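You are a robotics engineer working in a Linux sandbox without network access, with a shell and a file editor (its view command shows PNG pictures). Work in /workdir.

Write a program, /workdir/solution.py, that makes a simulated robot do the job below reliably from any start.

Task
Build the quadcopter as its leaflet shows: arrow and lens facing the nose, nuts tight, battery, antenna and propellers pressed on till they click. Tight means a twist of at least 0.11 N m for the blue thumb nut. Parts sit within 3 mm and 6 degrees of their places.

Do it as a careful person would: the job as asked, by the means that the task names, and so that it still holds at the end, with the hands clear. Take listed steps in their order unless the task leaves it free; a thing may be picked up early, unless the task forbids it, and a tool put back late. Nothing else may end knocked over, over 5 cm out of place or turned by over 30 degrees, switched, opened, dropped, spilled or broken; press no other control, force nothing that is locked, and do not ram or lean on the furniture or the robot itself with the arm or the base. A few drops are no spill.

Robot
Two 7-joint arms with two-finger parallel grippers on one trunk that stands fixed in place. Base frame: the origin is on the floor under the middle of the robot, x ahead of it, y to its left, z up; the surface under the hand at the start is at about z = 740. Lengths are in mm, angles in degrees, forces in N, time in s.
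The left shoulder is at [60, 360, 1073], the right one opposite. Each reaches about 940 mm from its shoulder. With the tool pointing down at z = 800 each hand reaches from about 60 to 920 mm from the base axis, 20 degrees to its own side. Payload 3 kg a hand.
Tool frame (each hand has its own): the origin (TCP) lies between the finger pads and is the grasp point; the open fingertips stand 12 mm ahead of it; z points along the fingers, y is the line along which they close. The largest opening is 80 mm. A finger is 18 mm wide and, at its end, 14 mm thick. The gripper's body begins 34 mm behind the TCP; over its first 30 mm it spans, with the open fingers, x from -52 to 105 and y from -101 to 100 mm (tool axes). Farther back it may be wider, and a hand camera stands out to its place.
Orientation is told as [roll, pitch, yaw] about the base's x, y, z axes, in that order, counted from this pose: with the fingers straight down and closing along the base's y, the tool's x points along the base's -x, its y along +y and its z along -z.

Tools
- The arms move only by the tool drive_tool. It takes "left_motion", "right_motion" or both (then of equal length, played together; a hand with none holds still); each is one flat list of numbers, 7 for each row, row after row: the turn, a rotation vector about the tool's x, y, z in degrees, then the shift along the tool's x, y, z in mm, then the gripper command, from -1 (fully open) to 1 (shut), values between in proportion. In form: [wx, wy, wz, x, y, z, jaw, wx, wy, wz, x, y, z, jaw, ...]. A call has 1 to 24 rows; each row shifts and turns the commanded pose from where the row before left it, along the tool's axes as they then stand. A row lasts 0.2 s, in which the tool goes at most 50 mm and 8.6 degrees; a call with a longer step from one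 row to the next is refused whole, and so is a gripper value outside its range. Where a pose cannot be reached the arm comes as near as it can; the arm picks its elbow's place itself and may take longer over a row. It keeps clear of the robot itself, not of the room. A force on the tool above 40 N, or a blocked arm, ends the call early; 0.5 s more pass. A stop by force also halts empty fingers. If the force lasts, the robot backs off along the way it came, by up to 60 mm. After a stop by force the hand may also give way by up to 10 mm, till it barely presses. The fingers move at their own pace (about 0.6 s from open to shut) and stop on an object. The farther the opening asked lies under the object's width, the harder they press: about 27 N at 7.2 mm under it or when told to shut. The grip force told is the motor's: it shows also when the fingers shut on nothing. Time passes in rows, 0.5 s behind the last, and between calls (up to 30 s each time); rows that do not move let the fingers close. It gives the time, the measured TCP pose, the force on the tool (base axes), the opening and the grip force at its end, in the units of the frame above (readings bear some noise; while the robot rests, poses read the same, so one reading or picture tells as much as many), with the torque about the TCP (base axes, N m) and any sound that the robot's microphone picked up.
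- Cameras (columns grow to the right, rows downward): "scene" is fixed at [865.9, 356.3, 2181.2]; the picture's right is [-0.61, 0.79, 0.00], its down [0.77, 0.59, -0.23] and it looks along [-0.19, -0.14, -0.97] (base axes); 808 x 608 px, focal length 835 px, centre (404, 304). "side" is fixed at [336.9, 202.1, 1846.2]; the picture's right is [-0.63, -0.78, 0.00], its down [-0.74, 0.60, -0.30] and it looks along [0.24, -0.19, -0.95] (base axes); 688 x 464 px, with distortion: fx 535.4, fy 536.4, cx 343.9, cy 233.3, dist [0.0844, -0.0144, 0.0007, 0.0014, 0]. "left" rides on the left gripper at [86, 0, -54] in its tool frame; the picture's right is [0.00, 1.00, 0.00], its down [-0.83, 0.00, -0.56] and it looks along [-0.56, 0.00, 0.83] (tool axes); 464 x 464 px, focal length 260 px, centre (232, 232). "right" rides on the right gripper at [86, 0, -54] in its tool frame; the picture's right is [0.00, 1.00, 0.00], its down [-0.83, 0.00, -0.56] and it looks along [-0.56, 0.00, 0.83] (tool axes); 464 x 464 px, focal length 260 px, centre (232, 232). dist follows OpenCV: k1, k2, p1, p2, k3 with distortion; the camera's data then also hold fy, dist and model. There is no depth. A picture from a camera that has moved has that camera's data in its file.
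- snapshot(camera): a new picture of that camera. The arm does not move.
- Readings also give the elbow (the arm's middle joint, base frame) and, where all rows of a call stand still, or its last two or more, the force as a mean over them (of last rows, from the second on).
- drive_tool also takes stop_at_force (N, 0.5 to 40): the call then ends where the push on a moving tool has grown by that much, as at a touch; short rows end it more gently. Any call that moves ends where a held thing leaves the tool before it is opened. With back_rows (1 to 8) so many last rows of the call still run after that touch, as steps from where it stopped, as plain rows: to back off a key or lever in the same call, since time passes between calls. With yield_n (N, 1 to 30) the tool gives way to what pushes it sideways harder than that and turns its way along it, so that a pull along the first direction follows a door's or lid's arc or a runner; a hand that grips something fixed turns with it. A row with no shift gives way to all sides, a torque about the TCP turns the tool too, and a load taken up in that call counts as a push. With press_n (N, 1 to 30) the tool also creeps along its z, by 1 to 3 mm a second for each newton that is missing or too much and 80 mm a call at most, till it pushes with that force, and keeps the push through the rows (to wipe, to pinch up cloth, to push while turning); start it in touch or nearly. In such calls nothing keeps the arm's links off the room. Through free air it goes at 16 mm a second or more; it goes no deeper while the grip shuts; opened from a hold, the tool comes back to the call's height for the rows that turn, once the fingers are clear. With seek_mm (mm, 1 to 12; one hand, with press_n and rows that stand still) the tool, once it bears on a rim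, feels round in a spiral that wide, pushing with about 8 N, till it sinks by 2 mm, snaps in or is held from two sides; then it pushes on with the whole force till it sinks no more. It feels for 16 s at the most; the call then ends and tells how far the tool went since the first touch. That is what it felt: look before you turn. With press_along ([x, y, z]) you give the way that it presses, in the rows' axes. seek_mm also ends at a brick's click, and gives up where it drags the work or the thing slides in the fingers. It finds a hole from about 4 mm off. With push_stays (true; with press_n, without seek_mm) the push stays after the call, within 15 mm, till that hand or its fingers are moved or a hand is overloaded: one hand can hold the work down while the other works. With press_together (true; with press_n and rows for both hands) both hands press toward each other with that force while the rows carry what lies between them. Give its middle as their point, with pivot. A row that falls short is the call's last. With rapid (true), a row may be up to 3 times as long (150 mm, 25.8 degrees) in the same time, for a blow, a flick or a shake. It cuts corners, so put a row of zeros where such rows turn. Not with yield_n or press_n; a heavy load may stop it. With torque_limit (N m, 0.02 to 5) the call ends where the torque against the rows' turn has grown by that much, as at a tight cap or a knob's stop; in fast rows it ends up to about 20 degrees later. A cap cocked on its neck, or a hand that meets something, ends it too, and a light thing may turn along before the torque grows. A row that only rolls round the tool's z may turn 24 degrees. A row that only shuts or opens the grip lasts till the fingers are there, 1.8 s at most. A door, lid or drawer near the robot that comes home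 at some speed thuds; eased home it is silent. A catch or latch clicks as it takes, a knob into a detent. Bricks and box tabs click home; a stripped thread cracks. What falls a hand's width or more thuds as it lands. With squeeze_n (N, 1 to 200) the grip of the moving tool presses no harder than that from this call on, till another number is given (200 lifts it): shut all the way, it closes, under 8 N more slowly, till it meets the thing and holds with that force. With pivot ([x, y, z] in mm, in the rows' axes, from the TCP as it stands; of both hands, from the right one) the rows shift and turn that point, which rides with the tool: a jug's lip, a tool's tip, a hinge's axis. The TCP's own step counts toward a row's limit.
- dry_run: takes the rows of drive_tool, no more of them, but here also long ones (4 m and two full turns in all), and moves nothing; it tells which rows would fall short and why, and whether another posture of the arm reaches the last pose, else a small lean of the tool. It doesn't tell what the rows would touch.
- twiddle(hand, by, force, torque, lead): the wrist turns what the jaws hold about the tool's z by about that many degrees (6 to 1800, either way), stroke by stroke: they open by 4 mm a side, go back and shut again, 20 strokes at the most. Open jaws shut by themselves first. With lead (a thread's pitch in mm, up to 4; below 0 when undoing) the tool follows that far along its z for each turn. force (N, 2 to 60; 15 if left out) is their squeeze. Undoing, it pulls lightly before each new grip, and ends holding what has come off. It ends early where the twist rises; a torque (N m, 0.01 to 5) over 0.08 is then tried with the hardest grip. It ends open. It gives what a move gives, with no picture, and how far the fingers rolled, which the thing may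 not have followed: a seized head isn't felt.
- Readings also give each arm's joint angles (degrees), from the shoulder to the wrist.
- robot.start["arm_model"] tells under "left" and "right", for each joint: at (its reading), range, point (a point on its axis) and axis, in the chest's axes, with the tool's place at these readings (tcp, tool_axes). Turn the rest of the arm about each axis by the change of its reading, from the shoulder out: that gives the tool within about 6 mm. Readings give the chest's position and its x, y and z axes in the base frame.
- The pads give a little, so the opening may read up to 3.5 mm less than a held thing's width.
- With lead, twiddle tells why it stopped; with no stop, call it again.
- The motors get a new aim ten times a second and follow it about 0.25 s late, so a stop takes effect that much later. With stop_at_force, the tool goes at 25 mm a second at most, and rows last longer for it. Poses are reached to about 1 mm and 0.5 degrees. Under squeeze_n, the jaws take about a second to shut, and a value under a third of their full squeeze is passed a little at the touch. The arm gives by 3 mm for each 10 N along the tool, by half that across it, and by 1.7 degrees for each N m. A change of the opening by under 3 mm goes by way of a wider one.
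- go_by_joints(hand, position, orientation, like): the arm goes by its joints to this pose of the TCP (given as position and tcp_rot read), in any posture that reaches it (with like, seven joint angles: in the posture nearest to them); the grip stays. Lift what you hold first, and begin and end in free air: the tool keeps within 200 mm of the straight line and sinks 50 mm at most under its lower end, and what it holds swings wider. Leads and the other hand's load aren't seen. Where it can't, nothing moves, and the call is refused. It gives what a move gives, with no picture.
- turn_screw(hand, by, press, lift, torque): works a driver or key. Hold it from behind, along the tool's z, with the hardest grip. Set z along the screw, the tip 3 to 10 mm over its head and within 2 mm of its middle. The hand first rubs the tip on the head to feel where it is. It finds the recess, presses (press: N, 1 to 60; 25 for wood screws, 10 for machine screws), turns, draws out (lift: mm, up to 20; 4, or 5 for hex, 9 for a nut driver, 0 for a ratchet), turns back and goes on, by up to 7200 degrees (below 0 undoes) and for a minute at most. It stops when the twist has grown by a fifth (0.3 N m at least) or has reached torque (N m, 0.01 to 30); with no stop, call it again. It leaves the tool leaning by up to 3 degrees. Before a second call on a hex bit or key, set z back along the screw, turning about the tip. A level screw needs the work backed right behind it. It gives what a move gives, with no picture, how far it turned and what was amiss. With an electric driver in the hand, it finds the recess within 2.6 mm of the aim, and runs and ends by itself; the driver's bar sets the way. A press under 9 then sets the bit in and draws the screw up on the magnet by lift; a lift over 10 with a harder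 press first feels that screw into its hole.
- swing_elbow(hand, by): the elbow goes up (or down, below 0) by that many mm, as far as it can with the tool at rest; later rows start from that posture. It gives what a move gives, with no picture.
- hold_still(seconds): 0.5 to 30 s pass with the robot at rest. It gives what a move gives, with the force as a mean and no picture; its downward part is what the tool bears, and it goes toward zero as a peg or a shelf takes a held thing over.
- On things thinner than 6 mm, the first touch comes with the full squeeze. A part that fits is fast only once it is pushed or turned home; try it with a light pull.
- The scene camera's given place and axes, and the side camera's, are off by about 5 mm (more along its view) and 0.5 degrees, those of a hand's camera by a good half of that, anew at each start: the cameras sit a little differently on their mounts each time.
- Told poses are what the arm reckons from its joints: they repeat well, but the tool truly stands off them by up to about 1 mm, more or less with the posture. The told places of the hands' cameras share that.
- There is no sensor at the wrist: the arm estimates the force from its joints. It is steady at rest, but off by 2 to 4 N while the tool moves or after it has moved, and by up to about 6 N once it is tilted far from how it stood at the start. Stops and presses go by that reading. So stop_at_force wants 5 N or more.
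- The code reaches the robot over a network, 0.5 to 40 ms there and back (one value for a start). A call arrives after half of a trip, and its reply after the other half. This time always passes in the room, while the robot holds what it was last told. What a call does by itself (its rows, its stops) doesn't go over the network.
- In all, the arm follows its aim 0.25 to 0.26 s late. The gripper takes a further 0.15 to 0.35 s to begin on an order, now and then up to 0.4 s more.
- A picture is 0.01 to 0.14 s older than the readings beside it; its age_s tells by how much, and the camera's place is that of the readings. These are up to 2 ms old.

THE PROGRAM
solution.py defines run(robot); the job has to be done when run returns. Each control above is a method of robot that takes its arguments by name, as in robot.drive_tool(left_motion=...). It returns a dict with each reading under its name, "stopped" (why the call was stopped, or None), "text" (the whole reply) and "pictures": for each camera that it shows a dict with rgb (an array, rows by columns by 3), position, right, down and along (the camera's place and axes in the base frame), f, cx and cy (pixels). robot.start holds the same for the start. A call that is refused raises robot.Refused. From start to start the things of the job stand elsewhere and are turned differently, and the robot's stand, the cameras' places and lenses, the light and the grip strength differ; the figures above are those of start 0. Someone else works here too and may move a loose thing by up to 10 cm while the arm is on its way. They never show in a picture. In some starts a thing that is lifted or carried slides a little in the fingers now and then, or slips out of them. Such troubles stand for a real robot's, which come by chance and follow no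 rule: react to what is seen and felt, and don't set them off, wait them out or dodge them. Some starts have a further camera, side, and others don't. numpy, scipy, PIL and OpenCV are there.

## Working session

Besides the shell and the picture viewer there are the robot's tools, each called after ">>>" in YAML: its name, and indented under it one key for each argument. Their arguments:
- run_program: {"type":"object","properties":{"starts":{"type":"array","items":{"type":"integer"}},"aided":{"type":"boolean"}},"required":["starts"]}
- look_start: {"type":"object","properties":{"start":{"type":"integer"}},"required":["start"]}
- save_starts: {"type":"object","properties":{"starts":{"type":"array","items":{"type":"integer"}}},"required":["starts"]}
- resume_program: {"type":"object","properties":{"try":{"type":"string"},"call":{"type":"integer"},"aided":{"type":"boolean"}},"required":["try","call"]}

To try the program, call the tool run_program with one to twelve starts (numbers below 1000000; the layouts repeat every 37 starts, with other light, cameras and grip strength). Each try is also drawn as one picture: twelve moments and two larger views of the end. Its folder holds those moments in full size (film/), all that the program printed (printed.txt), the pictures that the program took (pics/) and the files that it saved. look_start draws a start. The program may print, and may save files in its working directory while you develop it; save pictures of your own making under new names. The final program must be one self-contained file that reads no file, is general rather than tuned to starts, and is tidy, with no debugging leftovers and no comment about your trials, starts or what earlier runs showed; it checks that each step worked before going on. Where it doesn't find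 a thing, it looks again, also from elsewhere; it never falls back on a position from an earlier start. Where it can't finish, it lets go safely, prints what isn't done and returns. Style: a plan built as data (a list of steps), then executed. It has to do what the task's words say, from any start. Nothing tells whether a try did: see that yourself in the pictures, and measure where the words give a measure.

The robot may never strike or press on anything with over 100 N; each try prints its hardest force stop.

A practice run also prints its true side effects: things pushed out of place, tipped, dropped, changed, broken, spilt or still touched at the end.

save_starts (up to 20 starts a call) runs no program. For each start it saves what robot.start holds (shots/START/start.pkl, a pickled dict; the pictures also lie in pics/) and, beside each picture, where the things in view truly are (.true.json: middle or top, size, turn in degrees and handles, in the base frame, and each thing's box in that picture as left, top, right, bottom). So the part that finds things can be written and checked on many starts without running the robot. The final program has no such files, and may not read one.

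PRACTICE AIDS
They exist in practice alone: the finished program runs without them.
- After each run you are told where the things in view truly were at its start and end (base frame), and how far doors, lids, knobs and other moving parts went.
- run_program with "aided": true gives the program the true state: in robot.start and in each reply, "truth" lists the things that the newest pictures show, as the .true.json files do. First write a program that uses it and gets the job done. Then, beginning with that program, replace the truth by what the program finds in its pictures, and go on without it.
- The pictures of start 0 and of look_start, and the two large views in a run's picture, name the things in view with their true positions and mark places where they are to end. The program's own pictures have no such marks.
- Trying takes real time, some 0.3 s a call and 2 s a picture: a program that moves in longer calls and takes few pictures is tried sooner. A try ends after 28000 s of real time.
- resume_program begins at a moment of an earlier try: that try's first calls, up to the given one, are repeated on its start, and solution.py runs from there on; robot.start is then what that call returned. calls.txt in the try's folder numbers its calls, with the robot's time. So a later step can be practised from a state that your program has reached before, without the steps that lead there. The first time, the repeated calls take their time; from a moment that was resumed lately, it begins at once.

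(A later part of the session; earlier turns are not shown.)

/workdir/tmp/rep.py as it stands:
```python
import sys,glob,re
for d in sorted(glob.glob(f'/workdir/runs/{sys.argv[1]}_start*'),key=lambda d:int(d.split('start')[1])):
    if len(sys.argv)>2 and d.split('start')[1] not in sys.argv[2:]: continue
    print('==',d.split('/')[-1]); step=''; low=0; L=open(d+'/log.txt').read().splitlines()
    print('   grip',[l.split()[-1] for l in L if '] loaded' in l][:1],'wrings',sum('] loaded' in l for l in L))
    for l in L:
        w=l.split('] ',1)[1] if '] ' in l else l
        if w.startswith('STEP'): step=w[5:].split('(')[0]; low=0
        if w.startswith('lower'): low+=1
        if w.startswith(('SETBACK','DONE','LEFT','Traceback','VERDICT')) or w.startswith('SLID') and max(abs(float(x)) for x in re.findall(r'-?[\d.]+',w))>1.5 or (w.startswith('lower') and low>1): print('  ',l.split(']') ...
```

>>> run_program:
  starts: [16,0,3,8,9,13]
  aided: true

```text
start 16: the program ran to its end; ended at 1467 s after 930 calls; force stops 0; side effects: none; picture: runs/039_start16/film.png
truly, at the start (base frame, mm): carbon frame middle [662.0, -66.0, 766.0], turned -90.0 degrees; red motor arm middle [568.0, 136.0, 760.0], turned 38.0 degrees; silver motor arm middle [397.0, -45.0, 760.0], turned 92.0 degrees; red motor arm middle [601.0, 309.0, 760.0], turned 136.0 degrees; silver motor arm middle [584.0, 25.0, 760.0], turned -178.0 degrees; green power board middle [722.0, 56.0, 748.0], turned -75.0 degrees; blue flight controller middle [899.0, 197.0, 744.0], turned -72.0 degrees; white camera middle [676.0, -216.0, 754.0], turned 65.0 degrees; green canopy middle [721.0, 295.0, 750.0], turned 21.0 degrees; orange propeller middle [668.0, -312.0,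 745.0], turned 89.0 degrees; green propeller middle [653.0, -168.0, 745.0], turned 89.0 degrees; orange propeller middle [419.0, -295.0, 745.0], turned -76.0 degrees; green propeller middle [492.0, -419.0, 745.0], turned -99.0 degrees; blue thumb nut middle [799.0, -469.0, 746.0], turned 119.0 degrees; blue thumb nut middle [543.0, -251.0, 746.0], turned 62.0 degrees; yellow banded battery middle [882.0, -336.0, 753.0], turned -15.0 degrees
truly, at the end (base frame, mm): carbon frame middle [512.0, 108.0, 766.0], turned -54.0 degrees; red motor arm middle [440.0, 120.0, 760.0], turned 172.0 degrees; silver motor arm middle [525.0, 182.0, 760.0], turned 80.0 degrees; red motor arm middle [587.0, 98.0, 760.0], turned -8.0 degrees; silver motor arm middle [503.0, 35.0, 760.0], turned -98.0 degrees; green power board middle [513.0, 109.0, 760.0], turned 127.0 degrees; blue flight controller middle [513.0, 109.0, 764.0], turned -53.0 degrees; white camera middle [453.0, 64.0, 758.0], turned -53.0 degrees; green canopy middle [513.0, 109.0, 770.0], turned -53.0 degrees; orange propeller middle [632.0, 92.0, 777.0], turned 172.0 degrees; green propeller middle [497.0, -10.0, 777.0], turned -98.0 degrees; orange propeller middle [395.0, 126.0, 777.0], turned -8.0 degrees; green propeller middle [533.0, 227.0, 777.0], turned 80.0 degrees; blue thumb nut middle [549.0, 135.0, 781.0], turned 46.0 degrees; blue thumb nut middle [478.0, 83.0, 781.0], turned 80.0 degrees; yellow banded battery middle [513.0, 109.0, 788.0], turned -53.0 degrees
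Setback: dropped on purpose
Setback: dropped on purpose
Setback: dropped on purpose
Setback: the right hand was stopped on its way: stopped in row 13 (right hand): the held thing left the tool; the commanded pose is now the measured one
Setback: dropped on purpose
Setback: the orange propeller is not where it was
DONE []
VERDICT ['antenna:unseen']

start 0: the program ran to its end; ended at 101 s after 58 calls; force stops 0; side effects: none; picture: runs/039_start0/film.png
truly, at the start (base frame, mm): carbon frame middle [550.0, 80.0, 766.0], turned -85.0 degrees; red motor arm middle [882.0, 426.0, 760.0], turned -61.0 degrees; silver motor arm middle [611.0, 459.0, 760.0], turned -99.0 degrees; red motor arm middle [519.0, 437.0, 760.0], turned -63.0 degrees; silver motor arm middle [664.0, 279.0, 760.0], turned -180.0 degrees; green power board middle [562.0, 209.0, 748.0], turned 96.0 degrees; blue flight controller middle [753.0, 209.0, 744.0], turned -144.0 degrees; white camera middle [782.0, -195.0, 754.0], turned -84.0 degrees; green canopy middle [767.0, 361.0, 750.0], turned 92.0 degrees; orange propeller middle [561.0, -33.0, 745.0], turned 114.0 degrees; green propeller middle [681.0, -193.0, 745.0], turned 96.0 degrees; orange propeller middle [405.0, -227.0, 745.0], turned -2.0 degrees; green propeller middle [511.0, -305.0, 745.0], turned -115.0 degrees; blue thumb nut middle [817.0, -276.0, 746.0], turned 93.0 degrees; blue thumb nut middle [571.0, -169.0, 746.0], turned -147.0 degrees; yellow banded battery middle [668.0, -71.0, 753.0], turned 40.0 degrees
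truly, at the end (base frame, mm): carbon frame middle [550.0, 80.0, 766.0], turned -85.0 degrees; red motor arm middle [882.0, 426.0, 760.0], turned -61.0 degrees; silver motor arm middle [611.0, 459.0, 760.0], turned -99.0 degrees; red motor arm middle [519.0, 437.0, 760.0], turned -63.0 degrees; silver motor arm middle [664.0, 279.0, 760.0], turned -180.0 degrees; green power board middle [528.0, 183.0, 748.0], turned 84.0 degrees; blue flight controller middle [753.0, 209.0, 744.0], turned -144.0 degrees; white camera middle [782.0, -195.0, 754.0], turned -84.0 degrees; green canopy middle [767.0, 361.0, 750.0], turned 92.0 degrees; orange propeller middle [561.0, -33.0, 745.0], turned 114.0 degrees; green propeller middle [681.0, -193.0, 745.0], turned 96.0 degrees; orange propeller middle [405.0, -227.0, 745.0], turned -2.0 degrees; green propeller middle [511.0, -305.0, 745.0], turned -115.0 degrees; blue thumb nut middle [817.0, -276.0, 746.0], turned 93.0 degrees; blue thumb nut middle [571.0, -169.0, 746.0], turned -147.0 degrees; yellow banded battery middle [668.0, -71.0, 753.0], turned 40.0 degrees
Setback: dropped on purpose
^^^^^^^^^^^^^^^^^^^^^^^^^^^^^^^^^^^^^^^^^^^^^^^^^^^^^^^^^^^^^^^^^^^^^
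  File "solution.py", line 595, in candidates
    ring = (self.layer('ground', 0) + 1 - self.layer(max(groups.keys() - {'ground'}, key=lambda n: len(groups[n])), 6)) / 2
                                                     ~~~^^^^^^^^^^^^^^^^^^^^^^^^^^^^^^^^^^^^^^^^^^^^^^^^^^^^^^^^^^
ValueError: max() iterable argument is empty

start 3: the program ran to its end; ended at 1469 s after 967 calls; force stops 0; side effects: none; picture: runs/039_start3/film.png
truly, at the start (base frame, mm): carbon frame middle [658.0, -29.0, 766.0], turned 167.0 degrees; red motor arm middle [579.0, 191.0, 760.0], turned -102.0 degrees; silver motor arm middle [364.0, 62.0, 760.0], turned 66.0 degrees; red motor arm middle [432.0, 304.0, 760.0], turned -85.0 degrees; silver motor arm middle [509.0, 74.0, 760.0], turned -176.0 degrees; green power board middle [784.0, 353.0, 748.0], turned -113.0 degrees; blue flight controller middle [578.0, 336.0, 744.0], turned 118.0 degrees; white camera middle [780.0, -343.0, 754.0], turned -30.0 degrees; green canopy middle [668.0, 189.0, 750.0], turned -18.0 degrees; orange propeller middle [528.0, -253.0, 745.0], turned -116.0 degrees; green propeller middle [554.0, -105.0, 745.0], turned 15.0 degrees; orange propeller middle [478.0, -144.0, 745.0], turned -154.0 degrees; green propeller middle [812.0, -273.0, 745.0], turned -109.0 degrees; blue thumb nut middle [662.0, -183.0, 746.0], turned -148.0 degrees; blue thumb nut middle [742.0, -401.0, 746.0], turned -160.0 degrees; yellow banded battery middle [417.0, -322.0, 753.0], turned -107.0 degrees
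truly, at the end (base frame, mm): carbon frame middle [398.0, 0.0, 766.0], turned -153.0 degrees; red motor arm middle [376.0, -72.0, 760.0], turned -108.0 degrees; silver motor arm middle [469.0, -25.0, 760.0], turned -18.0 degrees; red motor arm middle [421.0, 70.0, 760.0], turned 73.0 degrees; silver motor arm middle [328.0, 21.0, 760.0], turned 164.0 degrees; green power board middle [399.0, -1.0, 760.0], turned -153.0 degrees; blue flight controller middle [399.0, -2.0, 764.0], turned -153.0 degrees; white camera middle [365.0, 65.0, 758.0], turned -153.0 degrees; green canopy middle [399.0, -1.0, 770.0], turned 27.0 degrees; orange propeller middle [362.0, -116.0, 777.0], turned 72.0 degrees; green propeller middle [284.0, 34.0, 777.0], turned -16.0 degrees; orange propeller middle [434.0, 113.0, 777.0], turned -107.0 degrees; green propeller middle [512.0, -39.0, 777.0], turned -18.0 degrees; blue thumb nut middle [379.0, 38.0, 781.0], turned -119.0 degrees; blue thumb nut middle [418.0, -41.0, 781.0], turned 25.0 degrees; yellow banded battery middle [399.0, -1.0, 788.0], turned 27.0 degrees
Setback: the front right arm does not go on
Setback: dropped on purpose
Setback: dropped on purpose
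Setback: dropped on purpose
Setback: dropped on purpose
DONE []
VERDICT ['antenna:unseen']

start 8: the program ran to its end; ended at 996 s after 642 calls; force stops 0; side effects: none; picture: runs/039_start8/film.png
truly, at the start (base frame, mm): carbon frame middle [464.0, -93.0, 766.0], turned 37.0 degrees; red motor arm middle [567.0, 188.0, 760.0], turned 77.0 degrees; silver motor arm middle [844.0, 382.0, 760.0], turned 89.0 degrees; red motor arm middle [681.0, 222.0, 760.0], turned -127.0 degrees; silver motor arm middle [476.0, 446.0, 760.0], turned -12.0 degrees; green power board middle [683.0, 450.0, 748.0], turned -99.0 degrees; blue flight controller middle [752.0, 340.0, 744.0], turned 99.0 degrees; white camera middle [643.0, -183.0, 754.0], turned 54.0 degrees; green canopy middle [716.0, 74.0, 750.0], turned 24.0 degrees; orange propeller middle [580.0, -294.0, 745.0], turned -128.0 degrees; green propeller middle [625.0, -98.0, 745.0], turned -59.0 degrees; orange propeller middle [909.0, -351.0, 745.0], turned 116.0 degrees; green propeller middle [410.0, -299.0, 745.0], turned -94.0 degrees; blue thumb nut middle [718.0, -94.0, 746.0], turned -137.0 degrees; blue thumb nut middle [684.0, -420.0, 746.0], turned 81.0 degrees; yellow banded battery middle [563.0, 54.0, 753.0], turned -78.0 degrees
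truly, at the end (base frame, mm): carbon frame middle [413.0, 1.0, 766.0], turned 106.0 degrees; red motor arm middle [477.0, -34.0, 760.0], turned -27.0 degrees; silver motor arm middle [374.0, -64.0, 760.0], turned -121.0 degrees; red motor arm middle [345.0, 35.0, 760.0], turned 153.0 degrees; silver motor arm middle [446.0, 66.0, 760.0], turned 63.0 degrees; green power board middle [411.0, 0.0, 760.0], turned 106.0 degrees; blue flight controller middle [411.0, 0.0, 764.0], turned 106.0 degrees; white camera middle [483.0, 21.0, 758.0], turned 106.0 degrees; green canopy middle [411.0, 0.0, 770.0], turned -74.0 degrees; orange propeller middle [517.0, -55.0, 777.0], turned 153.0 degrees; green propeller middle [466.0, 107.0, 777.0], turned 63.0 degrees; orange propeller middle [305.0, 55.0, 777.0], turned 153.0 degrees; green propeller middle [351.0, -104.0, 777.0], turned 60.0 degrees; blue thumb nut middle [453.0, 13.0, 781.0], turned -113.0 degrees; blue thumb nut middle [369.0, -12.0, 781.0], turned 5.0 degrees; yellow banded battery middle [411.0, 0.0, 788.0], turned 106.0 degrees
Setback: dropped on purpose
DONE []
VERDICT ['antenna:unseen']

start 9: the program ran to its end; ended at 1153 s after 757 calls; force stops 0; side effects: none; picture: runs/039_start9/film.png
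truly, at the start (base frame, mm): carbon frame middle [669.0, -28.0, 766.0], turned -87.0 degrees; red motor arm middle [562.0, 250.0, 760.0], turned 61.0 degrees; silver motor arm middle [701.0, 175.0, 760.0], turned -158.0 degrees; red motor arm middle [715.0, 331.0, 760.0], turned -178.0 degrees; silver motor arm middle [566.0, 80.0, 760.0], turned 170.0 degrees; green power board middle [858.0, 295.0, 748.0], turned -8.0 degrees; blue flight controller middle [780.0, 421.0, 744.0], turned 155.0 degrees; white camera middle [768.0, -205.0, 754.0], turned -73.0 degrees; green canopy middle [749.0, 81.0, 750.0], turned 107.0 degrees; orange propeller middle [544.0, -282.0, 745.0], turned 82.0 degrees; green propeller middle [507.0, -171.0, 745.0], turned 99.0 degrees; orange propeller middle [639.0, -363.0, 745.0], turned -120.0 degrees; green propeller middle [858.0, -380.0, 745.0], turned -111.0 degrees; blue thumb nut middle [734.0, -143.0, 746.0], turned 134.0 degrees; blue thumb nut middle [847.0, -316.0, 746.0], turned 108.0 degrees; yellow banded battery middle [673.0, -124.0, 753.0], turned -179.0 degrees
truly, at the end (base frame, mm): carbon frame middle [421.0, -2.0, 766.0], turned -54.0 degrees; red motor arm middle [349.0, 9.0, 760.0], turned 173.0 degrees; silver motor arm middle [433.0, 72.0, 760.0], turned 82.0 degrees; red motor arm middle [496.0, -12.0, 760.0], turned -8.0 degrees; silver motor arm middle [412.0, -75.0, 760.0], turned -97.0 degrees; green power board middle [422.0, -1.0, 760.0], turned -54.0 degrees; blue flight controller middle [422.0, -2.0, 764.0], turned -54.0 degrees; white camera middle [362.0, -46.0, 758.0], turned -54.0 degrees; green canopy middle [422.0, -1.0, 770.0], turned -54.0 degrees; orange propeller middle [303.0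, 14.0, 777.0], turned 173.0 degrees; green propeller middle [406.0, -120.0, 777.0], turned 83.0 degrees; orange propeller middle [541.0, -18.0, 777.0], turned -8.0 degrees; green propeller middle [439.0, 117.0, 777.0], turned 82.0 degrees; blue thumb nut middle [387.0, -27.0, 781.0], turned 128.0 degrees; blue thumb nut middle [458.0, 25.0, 781.0], turned -5.0 degrees; yellow banded battery middle [422.0, -1.0, 788.0], turned 126.0 degrees
Setback: dropped on purpose
Setback: dropped on purpose
DONE []
VERDICT ['antenna:unseen']

start 13: the program ran to its end; ended at 1587 s after 1052 calls; force stops 0; side effects: none; picture: runs/039_start13/film.png
truly, at the start (base frame, mm): carbon frame middle [583.0, -36.0, 766.0], turned 91.0 degrees; red motor arm middle [679.0, 81.0, 760.0], turned -7.0 degrees; silver motor arm middle [804.0, 468.0, 760.0], turned -75.0 degrees; red motor arm middle [562.0, 378.0, 760.0], turned -141.0 degrees; silver motor arm middle [508.0, 194.0, 760.0], turned -176.0 degrees; green power board middle [449.0, 46.0, 748.0], turned 180.0 degrees; blue flight controller middle [833.0, 352.0, 744.0], turned -93.0 degrees; white camera middle [618.0, -345.0, 754.0], turned -4.0 degrees; green canopy middle [719.0, 229.0, 750.0], turned 146.0 degrees; orange propeller middle [684.0, -131.0, 745.0], turned -108.0 degrees; green propeller middle [470.0, -183.0, 745.0], turned 18.0 degrees; orange propeller middle [704.0, -250.0, 745.0], turned 75.0 degrees; green propeller middle [467.0, -365.0, 745.0], turned 107.0 degrees; blue thumb nut middle [837.0, -320.0, 746.0], turned 93.0 degrees; blue thumb nut middle [801.0, -371.0, 746.0], turned 165.0 degrees; yellow banded battery middle [554.0, -260.0, 753.0], turned 152.0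 degrees
truly, at the end (base frame, mm): carbon frame middle [458.0, -3.0, 766.0], turned 83.0 degrees; red motor arm middle [503.0, -60.0, 760.0], turned -50.0 degrees; silver motor arm middle [398.0, -48.0, 760.0], turned -141.0 degrees; red motor arm middle [409.0, 55.0, 760.0], turned 130.0 degrees; silver motor arm middle [514.0, 45.0, 760.0], turned 41.0 degrees; green power board middle [456.0, -3.0, 760.0], turned 83.0 degrees; blue flight controller middle [456.0, -3.0, 764.0], turned 83.0 degrees; white camera middle [531.0, -11.0, 758.0], turned 83.0 degrees; green canopy middle [456.0, -3.0, 770.0], turned -97.0 degrees; orange propeller middle [542.0, -178.0, 745.0], turned -18.0 degrees; green propeller middle [363.0, -77.0, 777.0], turned 36.0 degrees; orange propeller middle [380.0, 90.0, 777.0], turned 130.0 degrees; green propeller middle [548.0, 75.0, 777.0], turned -140.0 degrees; blue thumb nut middle [500.0, -7.0, 781.0], turned 53.0 degrees; blue thumb nut middle [413.0, 3.0, 781.0], turned 112.0 degrees; yellow banded battery middle [456.0, -3.0, 788.0], turned -96.0 degrees
Setback: dropped on purpose
Setback: a finger came down on something beside the silver arm
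Setback: dropped on purpose
Setback: dropped on purpose
Setback: dropped on purpose
Setback: the fingers missed the green propeller
Setback: the green propeller is not where it was
Setback: the green propeller did not stay where it was laid
Setback: the green propeller is not where it was
Setback: the green propeller is not where it was
Setback: not at its place: front right propeller
Setback: not at its place: front right propeller
Setback: not at its place: front right propeller
Setback: not at its place: front right propeller
Setback: not at its place: front right propeller
Setback: not at its place: front right propeller
Setback: not at its place: front right propeller
LEFT ['quadcopter']
VERDICT ['orange prop:[ 12.1 -80.7 -32. ] 0 tilt 0', 'green prop:[-2.6  3.9  0. ] 0 tilt 0', 'antenna:unseen']
```

```bash
cd /workdir && python tmp/rep.py 039
```

```text
== 039_start0
   grip [] wrings 0
   [49 89s] lay_out frame  | SETBACK injected power board [475.3 138.9 779.9] []
   [51 90s] lay_out frame  | SETBACK truth [([528.0, 183.0, 748.0], 0)]
   [51 90s] lay_out frame  | SETBACK dropped on purpose
   [58 101s] lay_out frame  | tes ring = (self.layer('ground', 0) + 1 - self.layer(max(groups.keys() - {'ground'}, key=lambda n: len(groups[n])), 6)) / 2 ~~~^^^^^^^^^^^^^^^^^^^^^^^^^^^^^^^^^^^^^^^^^^^^^^^^^^^^^^^^^^ ValueError: max() iterable argument is empty
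== 039_start3
   grip ['25.20'] wrings 9
   [90 145s] lay front right arm  | lower [-0.05 -0.33 3.37 0. -0.53 -0. ] [ 0.6 -0.3 1.9] True []
   [91 146s] lay front right arm  | lower [-0.22 -0.48 3.53 -0.09 -0.13 -0. ] [ 1. -0.4 1.5] True []
   [92 146s] lay front right arm  | SLID [-0.47 -0.03 -0.22 -0.33 3.37 0.21]
   [102 159s] lay front right arm  | lower [ 0.36 -0.12 6.61 -0.15 0.07 0.29] [1. 0.8 2.7] True []
   [103 160s] lay front right arm  | lower [ 0.33 -0.02 6.61 -0.15 0.07 0.29] [ 0.8 -0.2 2.1] True []
   [104 162s] lay front right arm  | lower [ 0.33 0.05 6.22 -0.25 -0.03 0.29] [1.4 1.1 1. ] True []
   [114 173s] lay front right arm  | lower [ 0.67 -0.78 3.36 -0. -0.38 0.15] [ 0.4 -0.7 2.2] True []
   [115 175s] lay front right arm  | lower [ 0.42 0.19 3.35 -0. -0.38 0.15] [0.7 0.3 2. ] True []
   [116 176s] lay front right arm  | lower [ 0.45 0.09 3.35 -0. -0.38 0.15] [0.9 0.4 2. ] True []
   [117 176s] lay front right arm  | SLID [-0.48 -0.04 -0.34 -0.04 3.44 0.09]
   [124 184s] lay front right arm  | lower [-0.59 -0.12 6.52 -0.12 -0.12 -0.02] [0.6 0.5 1.5] True []
   [125 186s] lay front right arm  | lower [-0.56 -0.22 6.42 -0.12 -0.12 -0.02] [ 0.9 -0.4 2. ] True []
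   [126 187s] lay front right arm  | lower [-0.73 -0.41 6.32 -0.31 -0.12 0.01] [0.2 0.8 2. ] True []
   [135 197s] lay front right arm  | lower [-0.08 1.46 7.57 -0.41 -0.09 0.31] [-0.1 -0.6 1.4] True []
   [144 207s] lay front right arm  | lower [ 0.05 -0.6 7.1 0.13 -0.32 0.01] [ 1.1 -0.5 1.3] True []
   [146 208s] lay front right arm  | SETBACK the front right arm does not go on
   [166 237s] lay front right arm  | SETBACK injected red arm [421.6 215.5 788.4] []
   [168 238s] lay front right arm  | SETBACK truth [([641.0, -1.0, 760.0], 0), ([421.0, 233.0, 760.0], 0)]
   [168 238s] lay front right arm  | SETBACK dropped on purpose
   [229 329s] lay front right arm  | SLID [ 0.26 -0.02 0.35 -0.1 -2.93 -0.32]
   [236 339s] lay front right arm  | lower [ 0.12 0.07 4.95 -0.09 0.27 0.1 ] [ 1. 0.6 -0.7] True []
   [237 341s] lay front right arm  | lower [-0.09 -0.73 -0.61 0.01 -0.13 0.11] [0.8 0.1 1.5] True []
   [313 446s] lay rear right arm  | SETBACK injected silver arm [498.6 73.4 791.9] []
   [315 447s] lay rear right arm  | SETBACK truth [([554.0, 189.0, 760.0], 0), ([319.0, 28.0, 760.0], 0)]
   [315 447s] lay rear right arm  | SETBACK dropped on purpose
   [358 514s] lay rear right arm  | SETBACK injected silver arm [494.8 69.4 792.5] []
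   [360 516s] lay rear right arm  | SETBACK truth [([514.0, 102.0, 760.0], 0), ([319.0, 28.0, 760.0], 0)]
   [360 516s] lay rear right arm  | SETBACK dropped on purpose
   [403 584s] lay rear right arm  | SETBACK injected silver arm [457.4 -8.5 800.5] []
   [405 585s] lay rear right arm  | SETBACK truth [([477.0, 22.0, 760.0], 0), ([319.0, 28.0, 760.0], 0)]
   [405 585s] lay rear right arm  | SETBACK dropped on purpose
   [933 1423s] click rear right propeller  | SLID [0.22 0.43 0.17 2.69 0. 7.28]
   [966 1469s] withdraw  | DONE []
   [967 1469s] withdraw  | VERDICT ['antenna:unseen']
== 039_start8
   grip ['23.10'] wrings 6
   [229 349s] lay camera  | SLID [ 0.73 -0.09 -0.83 -0.17 -1.52 -0.04]
   [560 883s] click rear left propeller  | SETBACK injected orange propeller [ 594.5 -170.8 838.3] ['heard: snap']
   [562 885s] click rear left propeller  | SETBACK truth [([518.0, -55.0, 777.0], 0), ([684.0, -229.0, 745.0], 0)]
   [562 885s] click rear left propeller  | SETBACK dropped on purpose
   [641 996s] withdraw  | DONE []
   [642 996s] withdraw  | VERDICT ['antenna:unseen']
== 039_start9
   grip ['36.80'] wrings 7
   [69 122s] lay front right arm  | SLID [ 0.33 -0.03 0.57 -0.37 -4.43 0.05]
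   [216 331s] lay flight controller  | SLID [-0. 0.05 3.77 0.19 0.06 0.08]
   [253 382s] lay camera  | lower [-0.23 0.11 9.16 0.23 0.3 0.25] [-0.6 -1.9 1.7] True []
   [261 392s] lay camera  | lower [ 0.31 -0.12 0.8 0.21 -0.23 0.17] [-0.5 -1.3 1.1] True []
   [304 463s] screw front nut  | SLID [ 0.32 -0.1 3.36 -0.53 0.39 0. ]
   [500 794s] click battery  | SETBACK injected battery [494.1 -34.8 829.4] []
   [502 796s] click battery  | SETBACK truth [([567.0, -72.0, 753.0], 0)]
   [502 796s] click battery  | SETBACK dropped on purpose
   [565 883s] click antenna  | SETBACK injected antenna [ 716.4 -285.3 810.5] ['heard: snap']
   [567 885s] click antenna  | SETBACK truth []
   [567 885s] click antenna  | SETBACK dropped on purpose
   [627 972s] click antenna  | SLID [-0.34 0.55 1.58 0.27 -0.87 0.53]
   [649 1004s] click antenna  | SLID [ 0.47 0.06 -0.32 2.02 -0.44 -0.01]
   [756 1153s] withdraw  | DONE []
   [757 1153s] withdraw  | VERDICT ['antenna:unseen']
== 039_start13
   grip ['25.60'] wrings 6
   [115 183s] lay front left arm  | lower [ 0.46 -0.39 0.06 -0.19 0.13 -0.17] [-0.9 1.9 5.9] False []
   [131 204s] lay rear left arm  | SETBACK injected red arm [399.6 52.5 800.1] []
   [133 205s] lay rear left arm  | SETBACK truth [([503.0, -52.0, 760.0], 0), ([418.0, 97.0, 760.0], 0)]
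   [133 205s] lay rear left arm  | SETBACK dropped on purpose
   [193 295s] lay rear right arm  | SETBACK a finger came down on something beside the silver arm
   [230 348s] lay rear right arm  | SETBACK injected silver arm [536.1 125.1 869.1] ['heard: thud']
   [232 349s] lay rear right arm  | SETBACK truth [([566.0, 166.0, 760.0], 0), ([504.0, 53.0, 760.0], 0)]
   [232 349s] lay rear right arm  | SETBACK dropped on purpose
   [275 416s] lay rear right arm  | SETBACK injected silver arm [449.7 14.6 840.8] ['heard: thud']
   [277 417s] lay rear right arm  | SETBACK truth [([476.0, 58.0, 767.0], 17), ([504.0, 53.0, 760.0], 0)]
   [277 417s] lay rear right arm  | SETBACK dropped on purpose
   [740 1138s] click front left propeller  | SETBACK injected green propeller [534.4 -19.6 824.8] ['heard: snap']
   [742 1139s] click front left propeller  | SETBACK truth [([504.0, -73.0, 757.0], 17), ([467.0, -365.0, 745.0], 0)]
   [742 1139s] click front left propeller  | SETBACK dropped on purpose
   [758 1176s] click front left propeller  | SETBACK the fingers missed the green propeller
   [767 1198s] click front left propeller  | SETBACK the green propeller is not where it was
   [779 1224s] click front left propeller  | SLID [-3.19 1.57 2.8 1.11 7.37 -6.69]
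   [791 1242s] click front left propeller  | SETBACK the green propeller did not stay where it was laid
   [841 1307s] click front left propeller  | SETBACK the green propeller is not where it was
   [847 1320s] click front left propeller  | SETBACK the green propeller is not where it was
   [945 1450s] inspect quadcopter  | SETBACK not at its place: front right propeller
   [949 1459s] inspect quadcopter  | SETBACK not at its place: front right propeller
   [980 1495s] inspect quadcopter  | SETBACK not at its place: front right propeller
   [984 1503s] inspect quadcopter  | SETBACK not at its place: front right propeller
   [1015 1537s] inspect quadcopter  | SETBACK not at its place: front right propeller
   [1019 1545s] inspect quadcopter  | SETBACK not at its place: front right propeller
   [1050 1582s] inspect quadcopter  | SETBACK not at its place: front right propeller
   [1051 1587s] withdraw  | LEFT ['quadcopter']
   [1052 1587s] withdraw  | VERDICT ['orange prop:[ 12.1 -80.7 -32. ] 0 tilt 0', 'green prop:[-2.6 3.9 0. ] 0 tilt 0', 'antenna:unseen']
== 039_start16
   grip ['23.20'] wrings 6
   [95 160s] lay front right arm  | lower [-0.17 -0.31 0.04 -0.03 0.1 0.06] [-3.9 0.7 7.9] False []
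   [133 211s] lay rear left arm  | SETBACK injected red arm [589.3 172. 839.8] ['heard: thud']
   [135 212s] lay rear left arm  | SETBACK truth [([437.0, 115.0, 760.0], 0), ([595.0, 198.0, 769.0], 9)]
   [135 212s] lay rear left arm  | SETBACK dropped on purpose
   [294 483s] lay flight controller  | SETBACK injected flight controller [540.4 355.5 839.1] []
   [296 484s] lay flight controller  | SETBACK truth [([518.0, 295.0, 744.0], 0)]
   [296 484s] lay flight controller  | SETBACK dropped on purpose
   [339 550s] lay flight controller  | SETBACK injected flight controller [511.2 108.5 820.2] []
   [341 551s] lay flight controller  | SETBACK truth [([498.0, 156.0, 752.0], 23)]
   [341 551s] lay flight controller  | SETBACK dropped on purpose
   [428 689s] lay camera  | SETBACK the right hand was stopped on its way: stopped in row 13 (right hand): the held thing left the tool; the commanded pose is now the measured on
   [496 787s] lay canopy  | SLID [-0.2 0.03 1.85 0.03 0.09 -0.31]
   [759 1216s] click front right propeller  | SETBACK injected orange propeller [405. -41.8 811.1] ['heard: snap']
   [761 1217s] click front right propeller  | SETBACK truth [([668.0, -312.0, 745.0], 0), ([409.0, -121.0, 745.0], 0)]
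   [761 1217s] click front right propeller  | SETBACK dropped on purpose
   [800 1268s] click front right propeller  | SETBACK the orange propeller is not where it was
   [891 1406s] click rear left propeller  | SLID [-0.47 0.21 0.61 0.16 -0.33 -5.41]
   [929 1467s] withdraw  | DONE []
   [930 1467s] withdraw  | VERDICT ['antenna:unseen']
```

View /workdir/runs/039_start13/film.png

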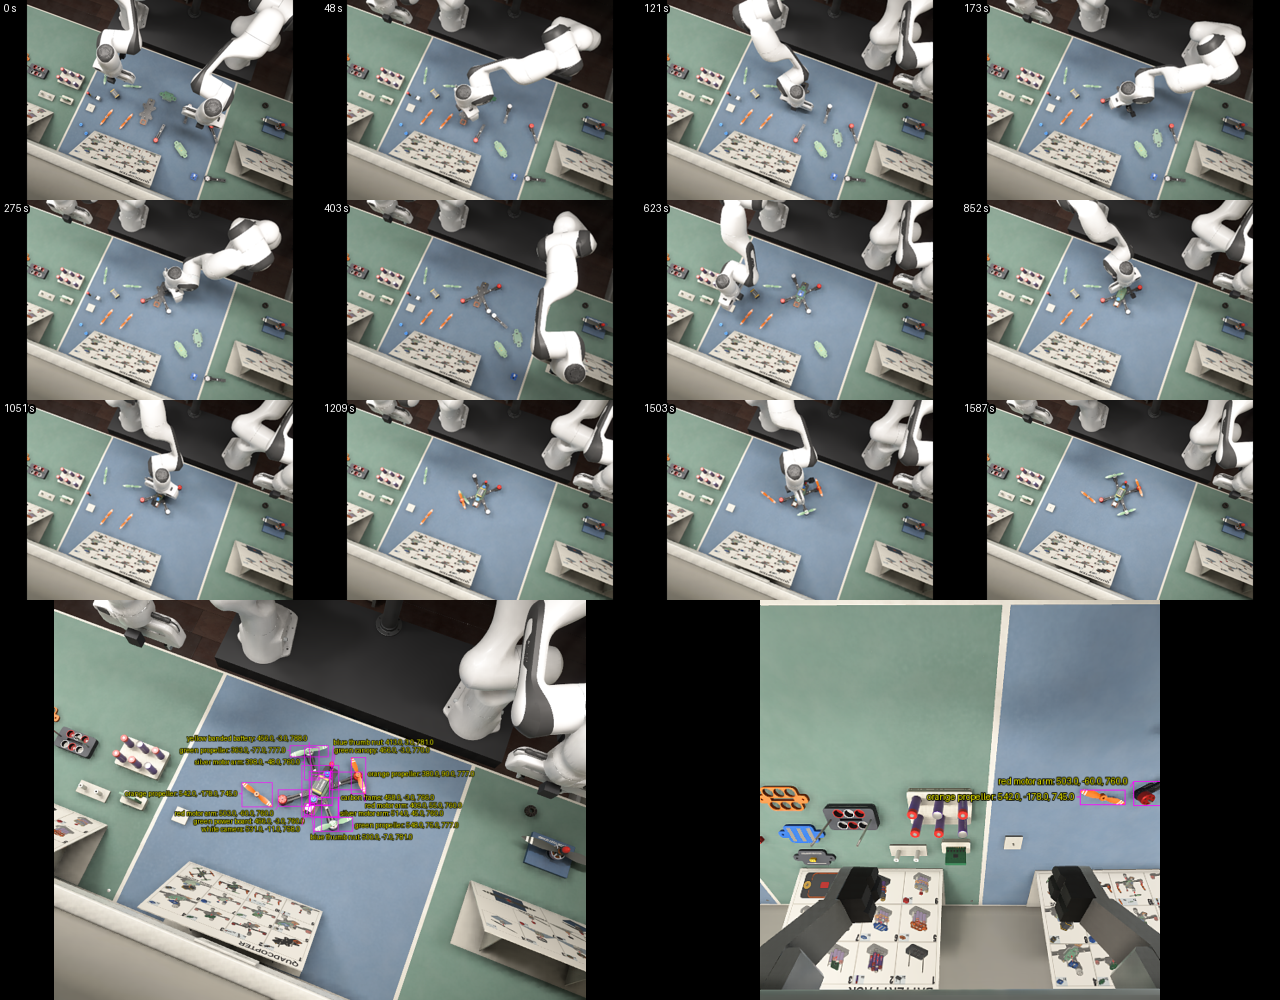

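```bash
cd /workdir && ls -l --time-style=full-iso runs/039_start*/log.txt runs/039_start*/solution.py | awk '{print $7,$9}'; for s in 16 3 13; do grep STEP runs/039_start$s/log.txt | tail -n 1; done; awk -F'[][ ]' '$2>=725 && $2<=870' runs/039_start13/log.txt | cut -c1-230
```

```text
21:42:18.205157227 runs/039_start0/log.txt
21:39:18.940483778 runs/039_start0/solution.py
22:17:07.987581531 runs/039_start13/log.txt
21:39:42.403410618 runs/039_start13/solution.py
22:15:29.547585952 runs/039_start16/log.txt
21:39:19.404036117 runs/039_start16/solution.py
22:18:10.039578744 runs/039_start3/log.txt
21:39:18.805377032 runs/039_start3/solution.py
22:03:24.643618506 runs/039_start8/log.txt
21:39:43.839080192 runs/039_start8/solution.py
22:07:47.207606715 runs/039_start9/log.txt
21:39:19.066959846 runs/039_start9/solution.py
[928 1462s] STEP withdraw (cpu 216 wall 2161)
[965 1464s] STEP withdraw (cpu 204 wall 2322)
[1050 1582s] STEP withdraw (cpu 250 wall 2237)
[725 1121s] lower [-0.25 -0.02 0.94 0.14 -0.18 -0.17] [0.3 0.9 2.3] True ['heard: snap']
[726 1121s] load [-0.09 0.01 -0.08 -0.14 0.04 -0.04] 0.95 0.09 466
[730 1126s] drone [-0.01 0.24 -0.11 -0.08 0.06 -0.04] 0.84 [ 0.8 0.82 0.75 -1. 0.93 0.82 -1. 0.86 0.79 0.82 -1. 0.98 -1. 0.95]
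[730 1126s] RESULT front right propeller [ 0.19 0.04 0.4 0.1 -0.18 -0.18] 0.95 343
[730 1126s] SAVED front right propeller
[730 1126s] STEP click front left propeller (cpu 158 wall 1584)
[730 1126s] fetch green propeller [ 520.45 -220.33] 2.60 0.87 (0.01 right)
[732 1128s] sight green propeller [ 0.41 -0.02 -0.18 0. 0.02 0.01] 0.96 0.96
[734 1129s] sight green propeller [-0.27 0.14 0.04 -0. -0.17 0.03] 0.94 0.93
[736 1133s] down [ 0.1 -1. -0.19 -0.1 0.28 0.15] [ 0.8 -0.6 1.9] None
[737 1134s] shut 15.20 15.80 [0.7 0.1 1.7]
[738 1134s] held [-0.22 -0.96 0.78 -0.32 -0.11 -0.04] 0.85 [ 0.23 -0.06 13.21 0.22 0.09 -0.11]
[740 1138s] SETBACK injected green propeller [534.4 -19.6 824.8] ['heard: snap']
[742 1139s] SETBACK truth [([504.0, -73.0, 757.0], 17), ([467.0, -365.0, 745.0], 0)]
[742 1139s] SETBACK dropped on purpose
[749 1150s] tumbled green propeller [(0.88, 0.91, array([506., -73., 753.]), 18), (0.86, 0.88, array([506., -73., 753.]), 18), (0.85, 0.85, array([506., -73., 753.]), 18)]
[749 1150s] shift green propeller right [ 1.39 27.1 14.57 15.69 -0. 179.32] 0.00 23.59
[751 1162s] sight green propeller [ 0.82 -0.11 -0.14 -0.1 -0.64 0.01] 0.92 0.92
[753 1164s] sight green propeller [-0.5 -0.38 -1.01 0.04 0.48 -0.16] 0.82 0.75
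[755 1167s] down [-0.69 0.06 -0.26 0.14 -0.23 -0.14] [ 0. -0.3 1.9] None
[756 1173s] shut 38.40 15.80 [-1.7 -1. 1.8]
[758 1176s] SETBACK the fingers missed the green propeller
[758 1176s] shift green propeller left [ 1.39 27.1 14.57 0. 10. 0. ] 0.00 24.62
[761 1187s] sight green propeller [-2.11 -1.44 -2.84 3.91 -7.02 -2.13] 0.06 0.06
[763 1191s] search green propeller True 1 []
[763 1191s] search green propeller True 3 []
[765 1194s] search green propeller True 1 []
[765 1194s] search green propeller True 3 []
[767 1198s] search green propeller True 1 []
[767 1198s] search green propeller True 3 []
[767 1198s] tumbled green propeller [(0.84, 0.88, array([508., -87., 746.]), 21), (0.84, 0.86, array([508., -87., 746.]), 21), (0.84, 0.87, array([508., -87., 746.]), 21)]
[767 1198s] SETBACK the green propeller is not where it was
[767 1198s] shift green propeller right [ 0.84 0.49 16.99 -6.35 3.67 -59.92] -60.00 46.74
[770 1213s] sight green propeller [-1.18 0.16 0.2 -0.19 0.34 0.03] 0.95 0.94
[772 1214s] sight green propeller [-0.09 -0.01 0.07 -0.56 -0.22 0.06] 0.85 0.79
[774 1218s] down [-0.25 0.21 -0.24 0.2 0.21 0.28] [ 0.5 -0.1 3. ] stopped in row 5 (right hand): the force on the tool changed by as much as was asked; the commanded pose now lies on the row's line, as far along as the tool got
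[775 1220s] shut 14.60 15.80 [-3.4 1. 6.1]
[776 1220s] held [ -2.54 7.18 -0.27 -3.41 2.99 -27.37] 0.74 [ 6.4 -3.68 19.32 -2.31 1.06 -32.52]
[777 1222s] place green propeller (2.35 [ 520. -200. 740.34 2.31 -1.06 32.52] [ 527.25 -200.49 759.7 0. -0. -0. ]) 35
[779 1224s] load [ 0.73 -0.3 -1.72 3.21 7.02 6.37] 0.41 15.33 298
[779 1224s] SLID [-3.19 1.57 2.8 1.11 7.37 -6.69]
[781 1227s] touch [0.31 0.45 2.45 0.1 0.03 0. ] [-0.5 0.2 0.8] stopped in row 7 (right hand): the force on the tool changed by as much as was asked; the commanded pose now lies on the row's line, as far along as the tool got
[785 1232s] sight green propeller [-3.38 -0.45 0.9 0. -0.14 -6.11] 0.44 0.44
[787 1234s] search green propeller True 1 [(0.53, array([ 518., -201.])), (0.16, array([ 463., -228.]))]
[787 1234s] search green propeller True 3 [(0.53, array([ 518., -201.])), (0.17, array([ 459., -234.]))]
[789 1237s] search green propeller True 1 [(0.5, array([ 518., -200.]))]
[789 1237s] search green propeller True 3 [(0.5, array([ 518., -200.]))]
[791 1242s] search green propeller True 1 [(0.52, array([ 519., -201.]))]
[791 1242s] search green propeller True 3 [(0.52, array([ 519., -201.]))]
[791 1242s] tumbled green propeller [(0.88, 0.94, array([ 518., -199., 743.]), 17), (0.87, 0.9, array([ 518., -199., 743.]), 17), (0.87, 0.9, array([ 518., -199., 743.]), 17)]
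[791 1242s] SETBACK the green propeller did not stay where it was laid
[791 1242s] shift green propeller right [-0. 0.97 16.99 -7. -0. 0. ] 0.00 3.74
[793 1253s] sight green propeller [-0.03 -0.21 -0.32 0.19 -0.54 0.1 ] 0.96 0.96
[795 1255s] sight green propeller [ 0.05 0.02 -0.13 -0.18 -0.1 -0.03] 0.94 0.93
[797 1258s] down [-0.27 0.27 -0.54 0.17 0.26 0.17] [ 0.8 -0.1 2.8] None
[798 1260s] shut 14.90 15.80 [ 0.6 -0.2 1.9]
[799 1260s] held [-1.2 -0.31 1.07 -3.44 -0.1 0.43] 0.82 [ 1.5 0.6 16.38 -3.73 0.39 -0.61]
[800 1260s] place green propeller (2.01 [ 520. -200. 740.52 3.74 0.6 30.6 ] [ 521.43 -199.7 756.91 0. -0. 30. ]) 38
[802 1263s] load [-0.03 -0.01 0.02 -0.07 0.03 0. ] 0.92 0.03 425
[804 1266s] touch [-0.4 -0.1 3.5 0. -0.09 0.21] [ 0.5 -0.5 2.2] stopped in row 6 (right hand): the force on the tool changed by as much as was asked; the commanded pose now lies on the row's line, as far along as the tool got
[808 1270s] sight green propeller [-0.29 -0.61 0.36 -0. -0.07 1.23] 0.58 0.58
[834 1289s] search drone True 1 [(0.44, array([457., -3.]))]
[834 1289s] search orange propeller True 1 [(0.78, array([ 704., -250.])), (0.44, array([ 542., -179.]))]
[834 1289s] search green propeller True 1 [(0.85, array([ 468., -365.])), (0.44, array([ 522., -201.])), (0.14, array([ 514., -351.]))]
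[834 1289s] fetch green propeller [ 521.95 -200.61] 3.18 1.01 (0.55 right)
[837 1303s] sight green propeller [-1.72 0.39 0.7 0.01 -0.13 1.14] 0.65 0.65
[839 1305s] sight green propeller [-0.07 0.08 -0.09 -0. -0.11 0.07] 0.50 0.39
[841 1307s] search green propeller True 1 [(0.62, array([ 522., -201.])), (0.21, array([ 537., -174.]))]
[841 1307s] SETBACK the green propeller is not where it was
[841 1307s] fetch green propeller [ 521.56 -201.2 ] 3.94 1.01 (1.31 right)
[844 1314s] sight green propeller [ 1.45 1.19 -0.31 0.01 -0.05 0.26] 0.38 0.38
[847 1320s] search green propeller True 1 [(0.64, array([ 521., -201.])), (0.21, array([ 536., -174.]))]
[847 1320s] SETBACK the green propeller is not where it was
```

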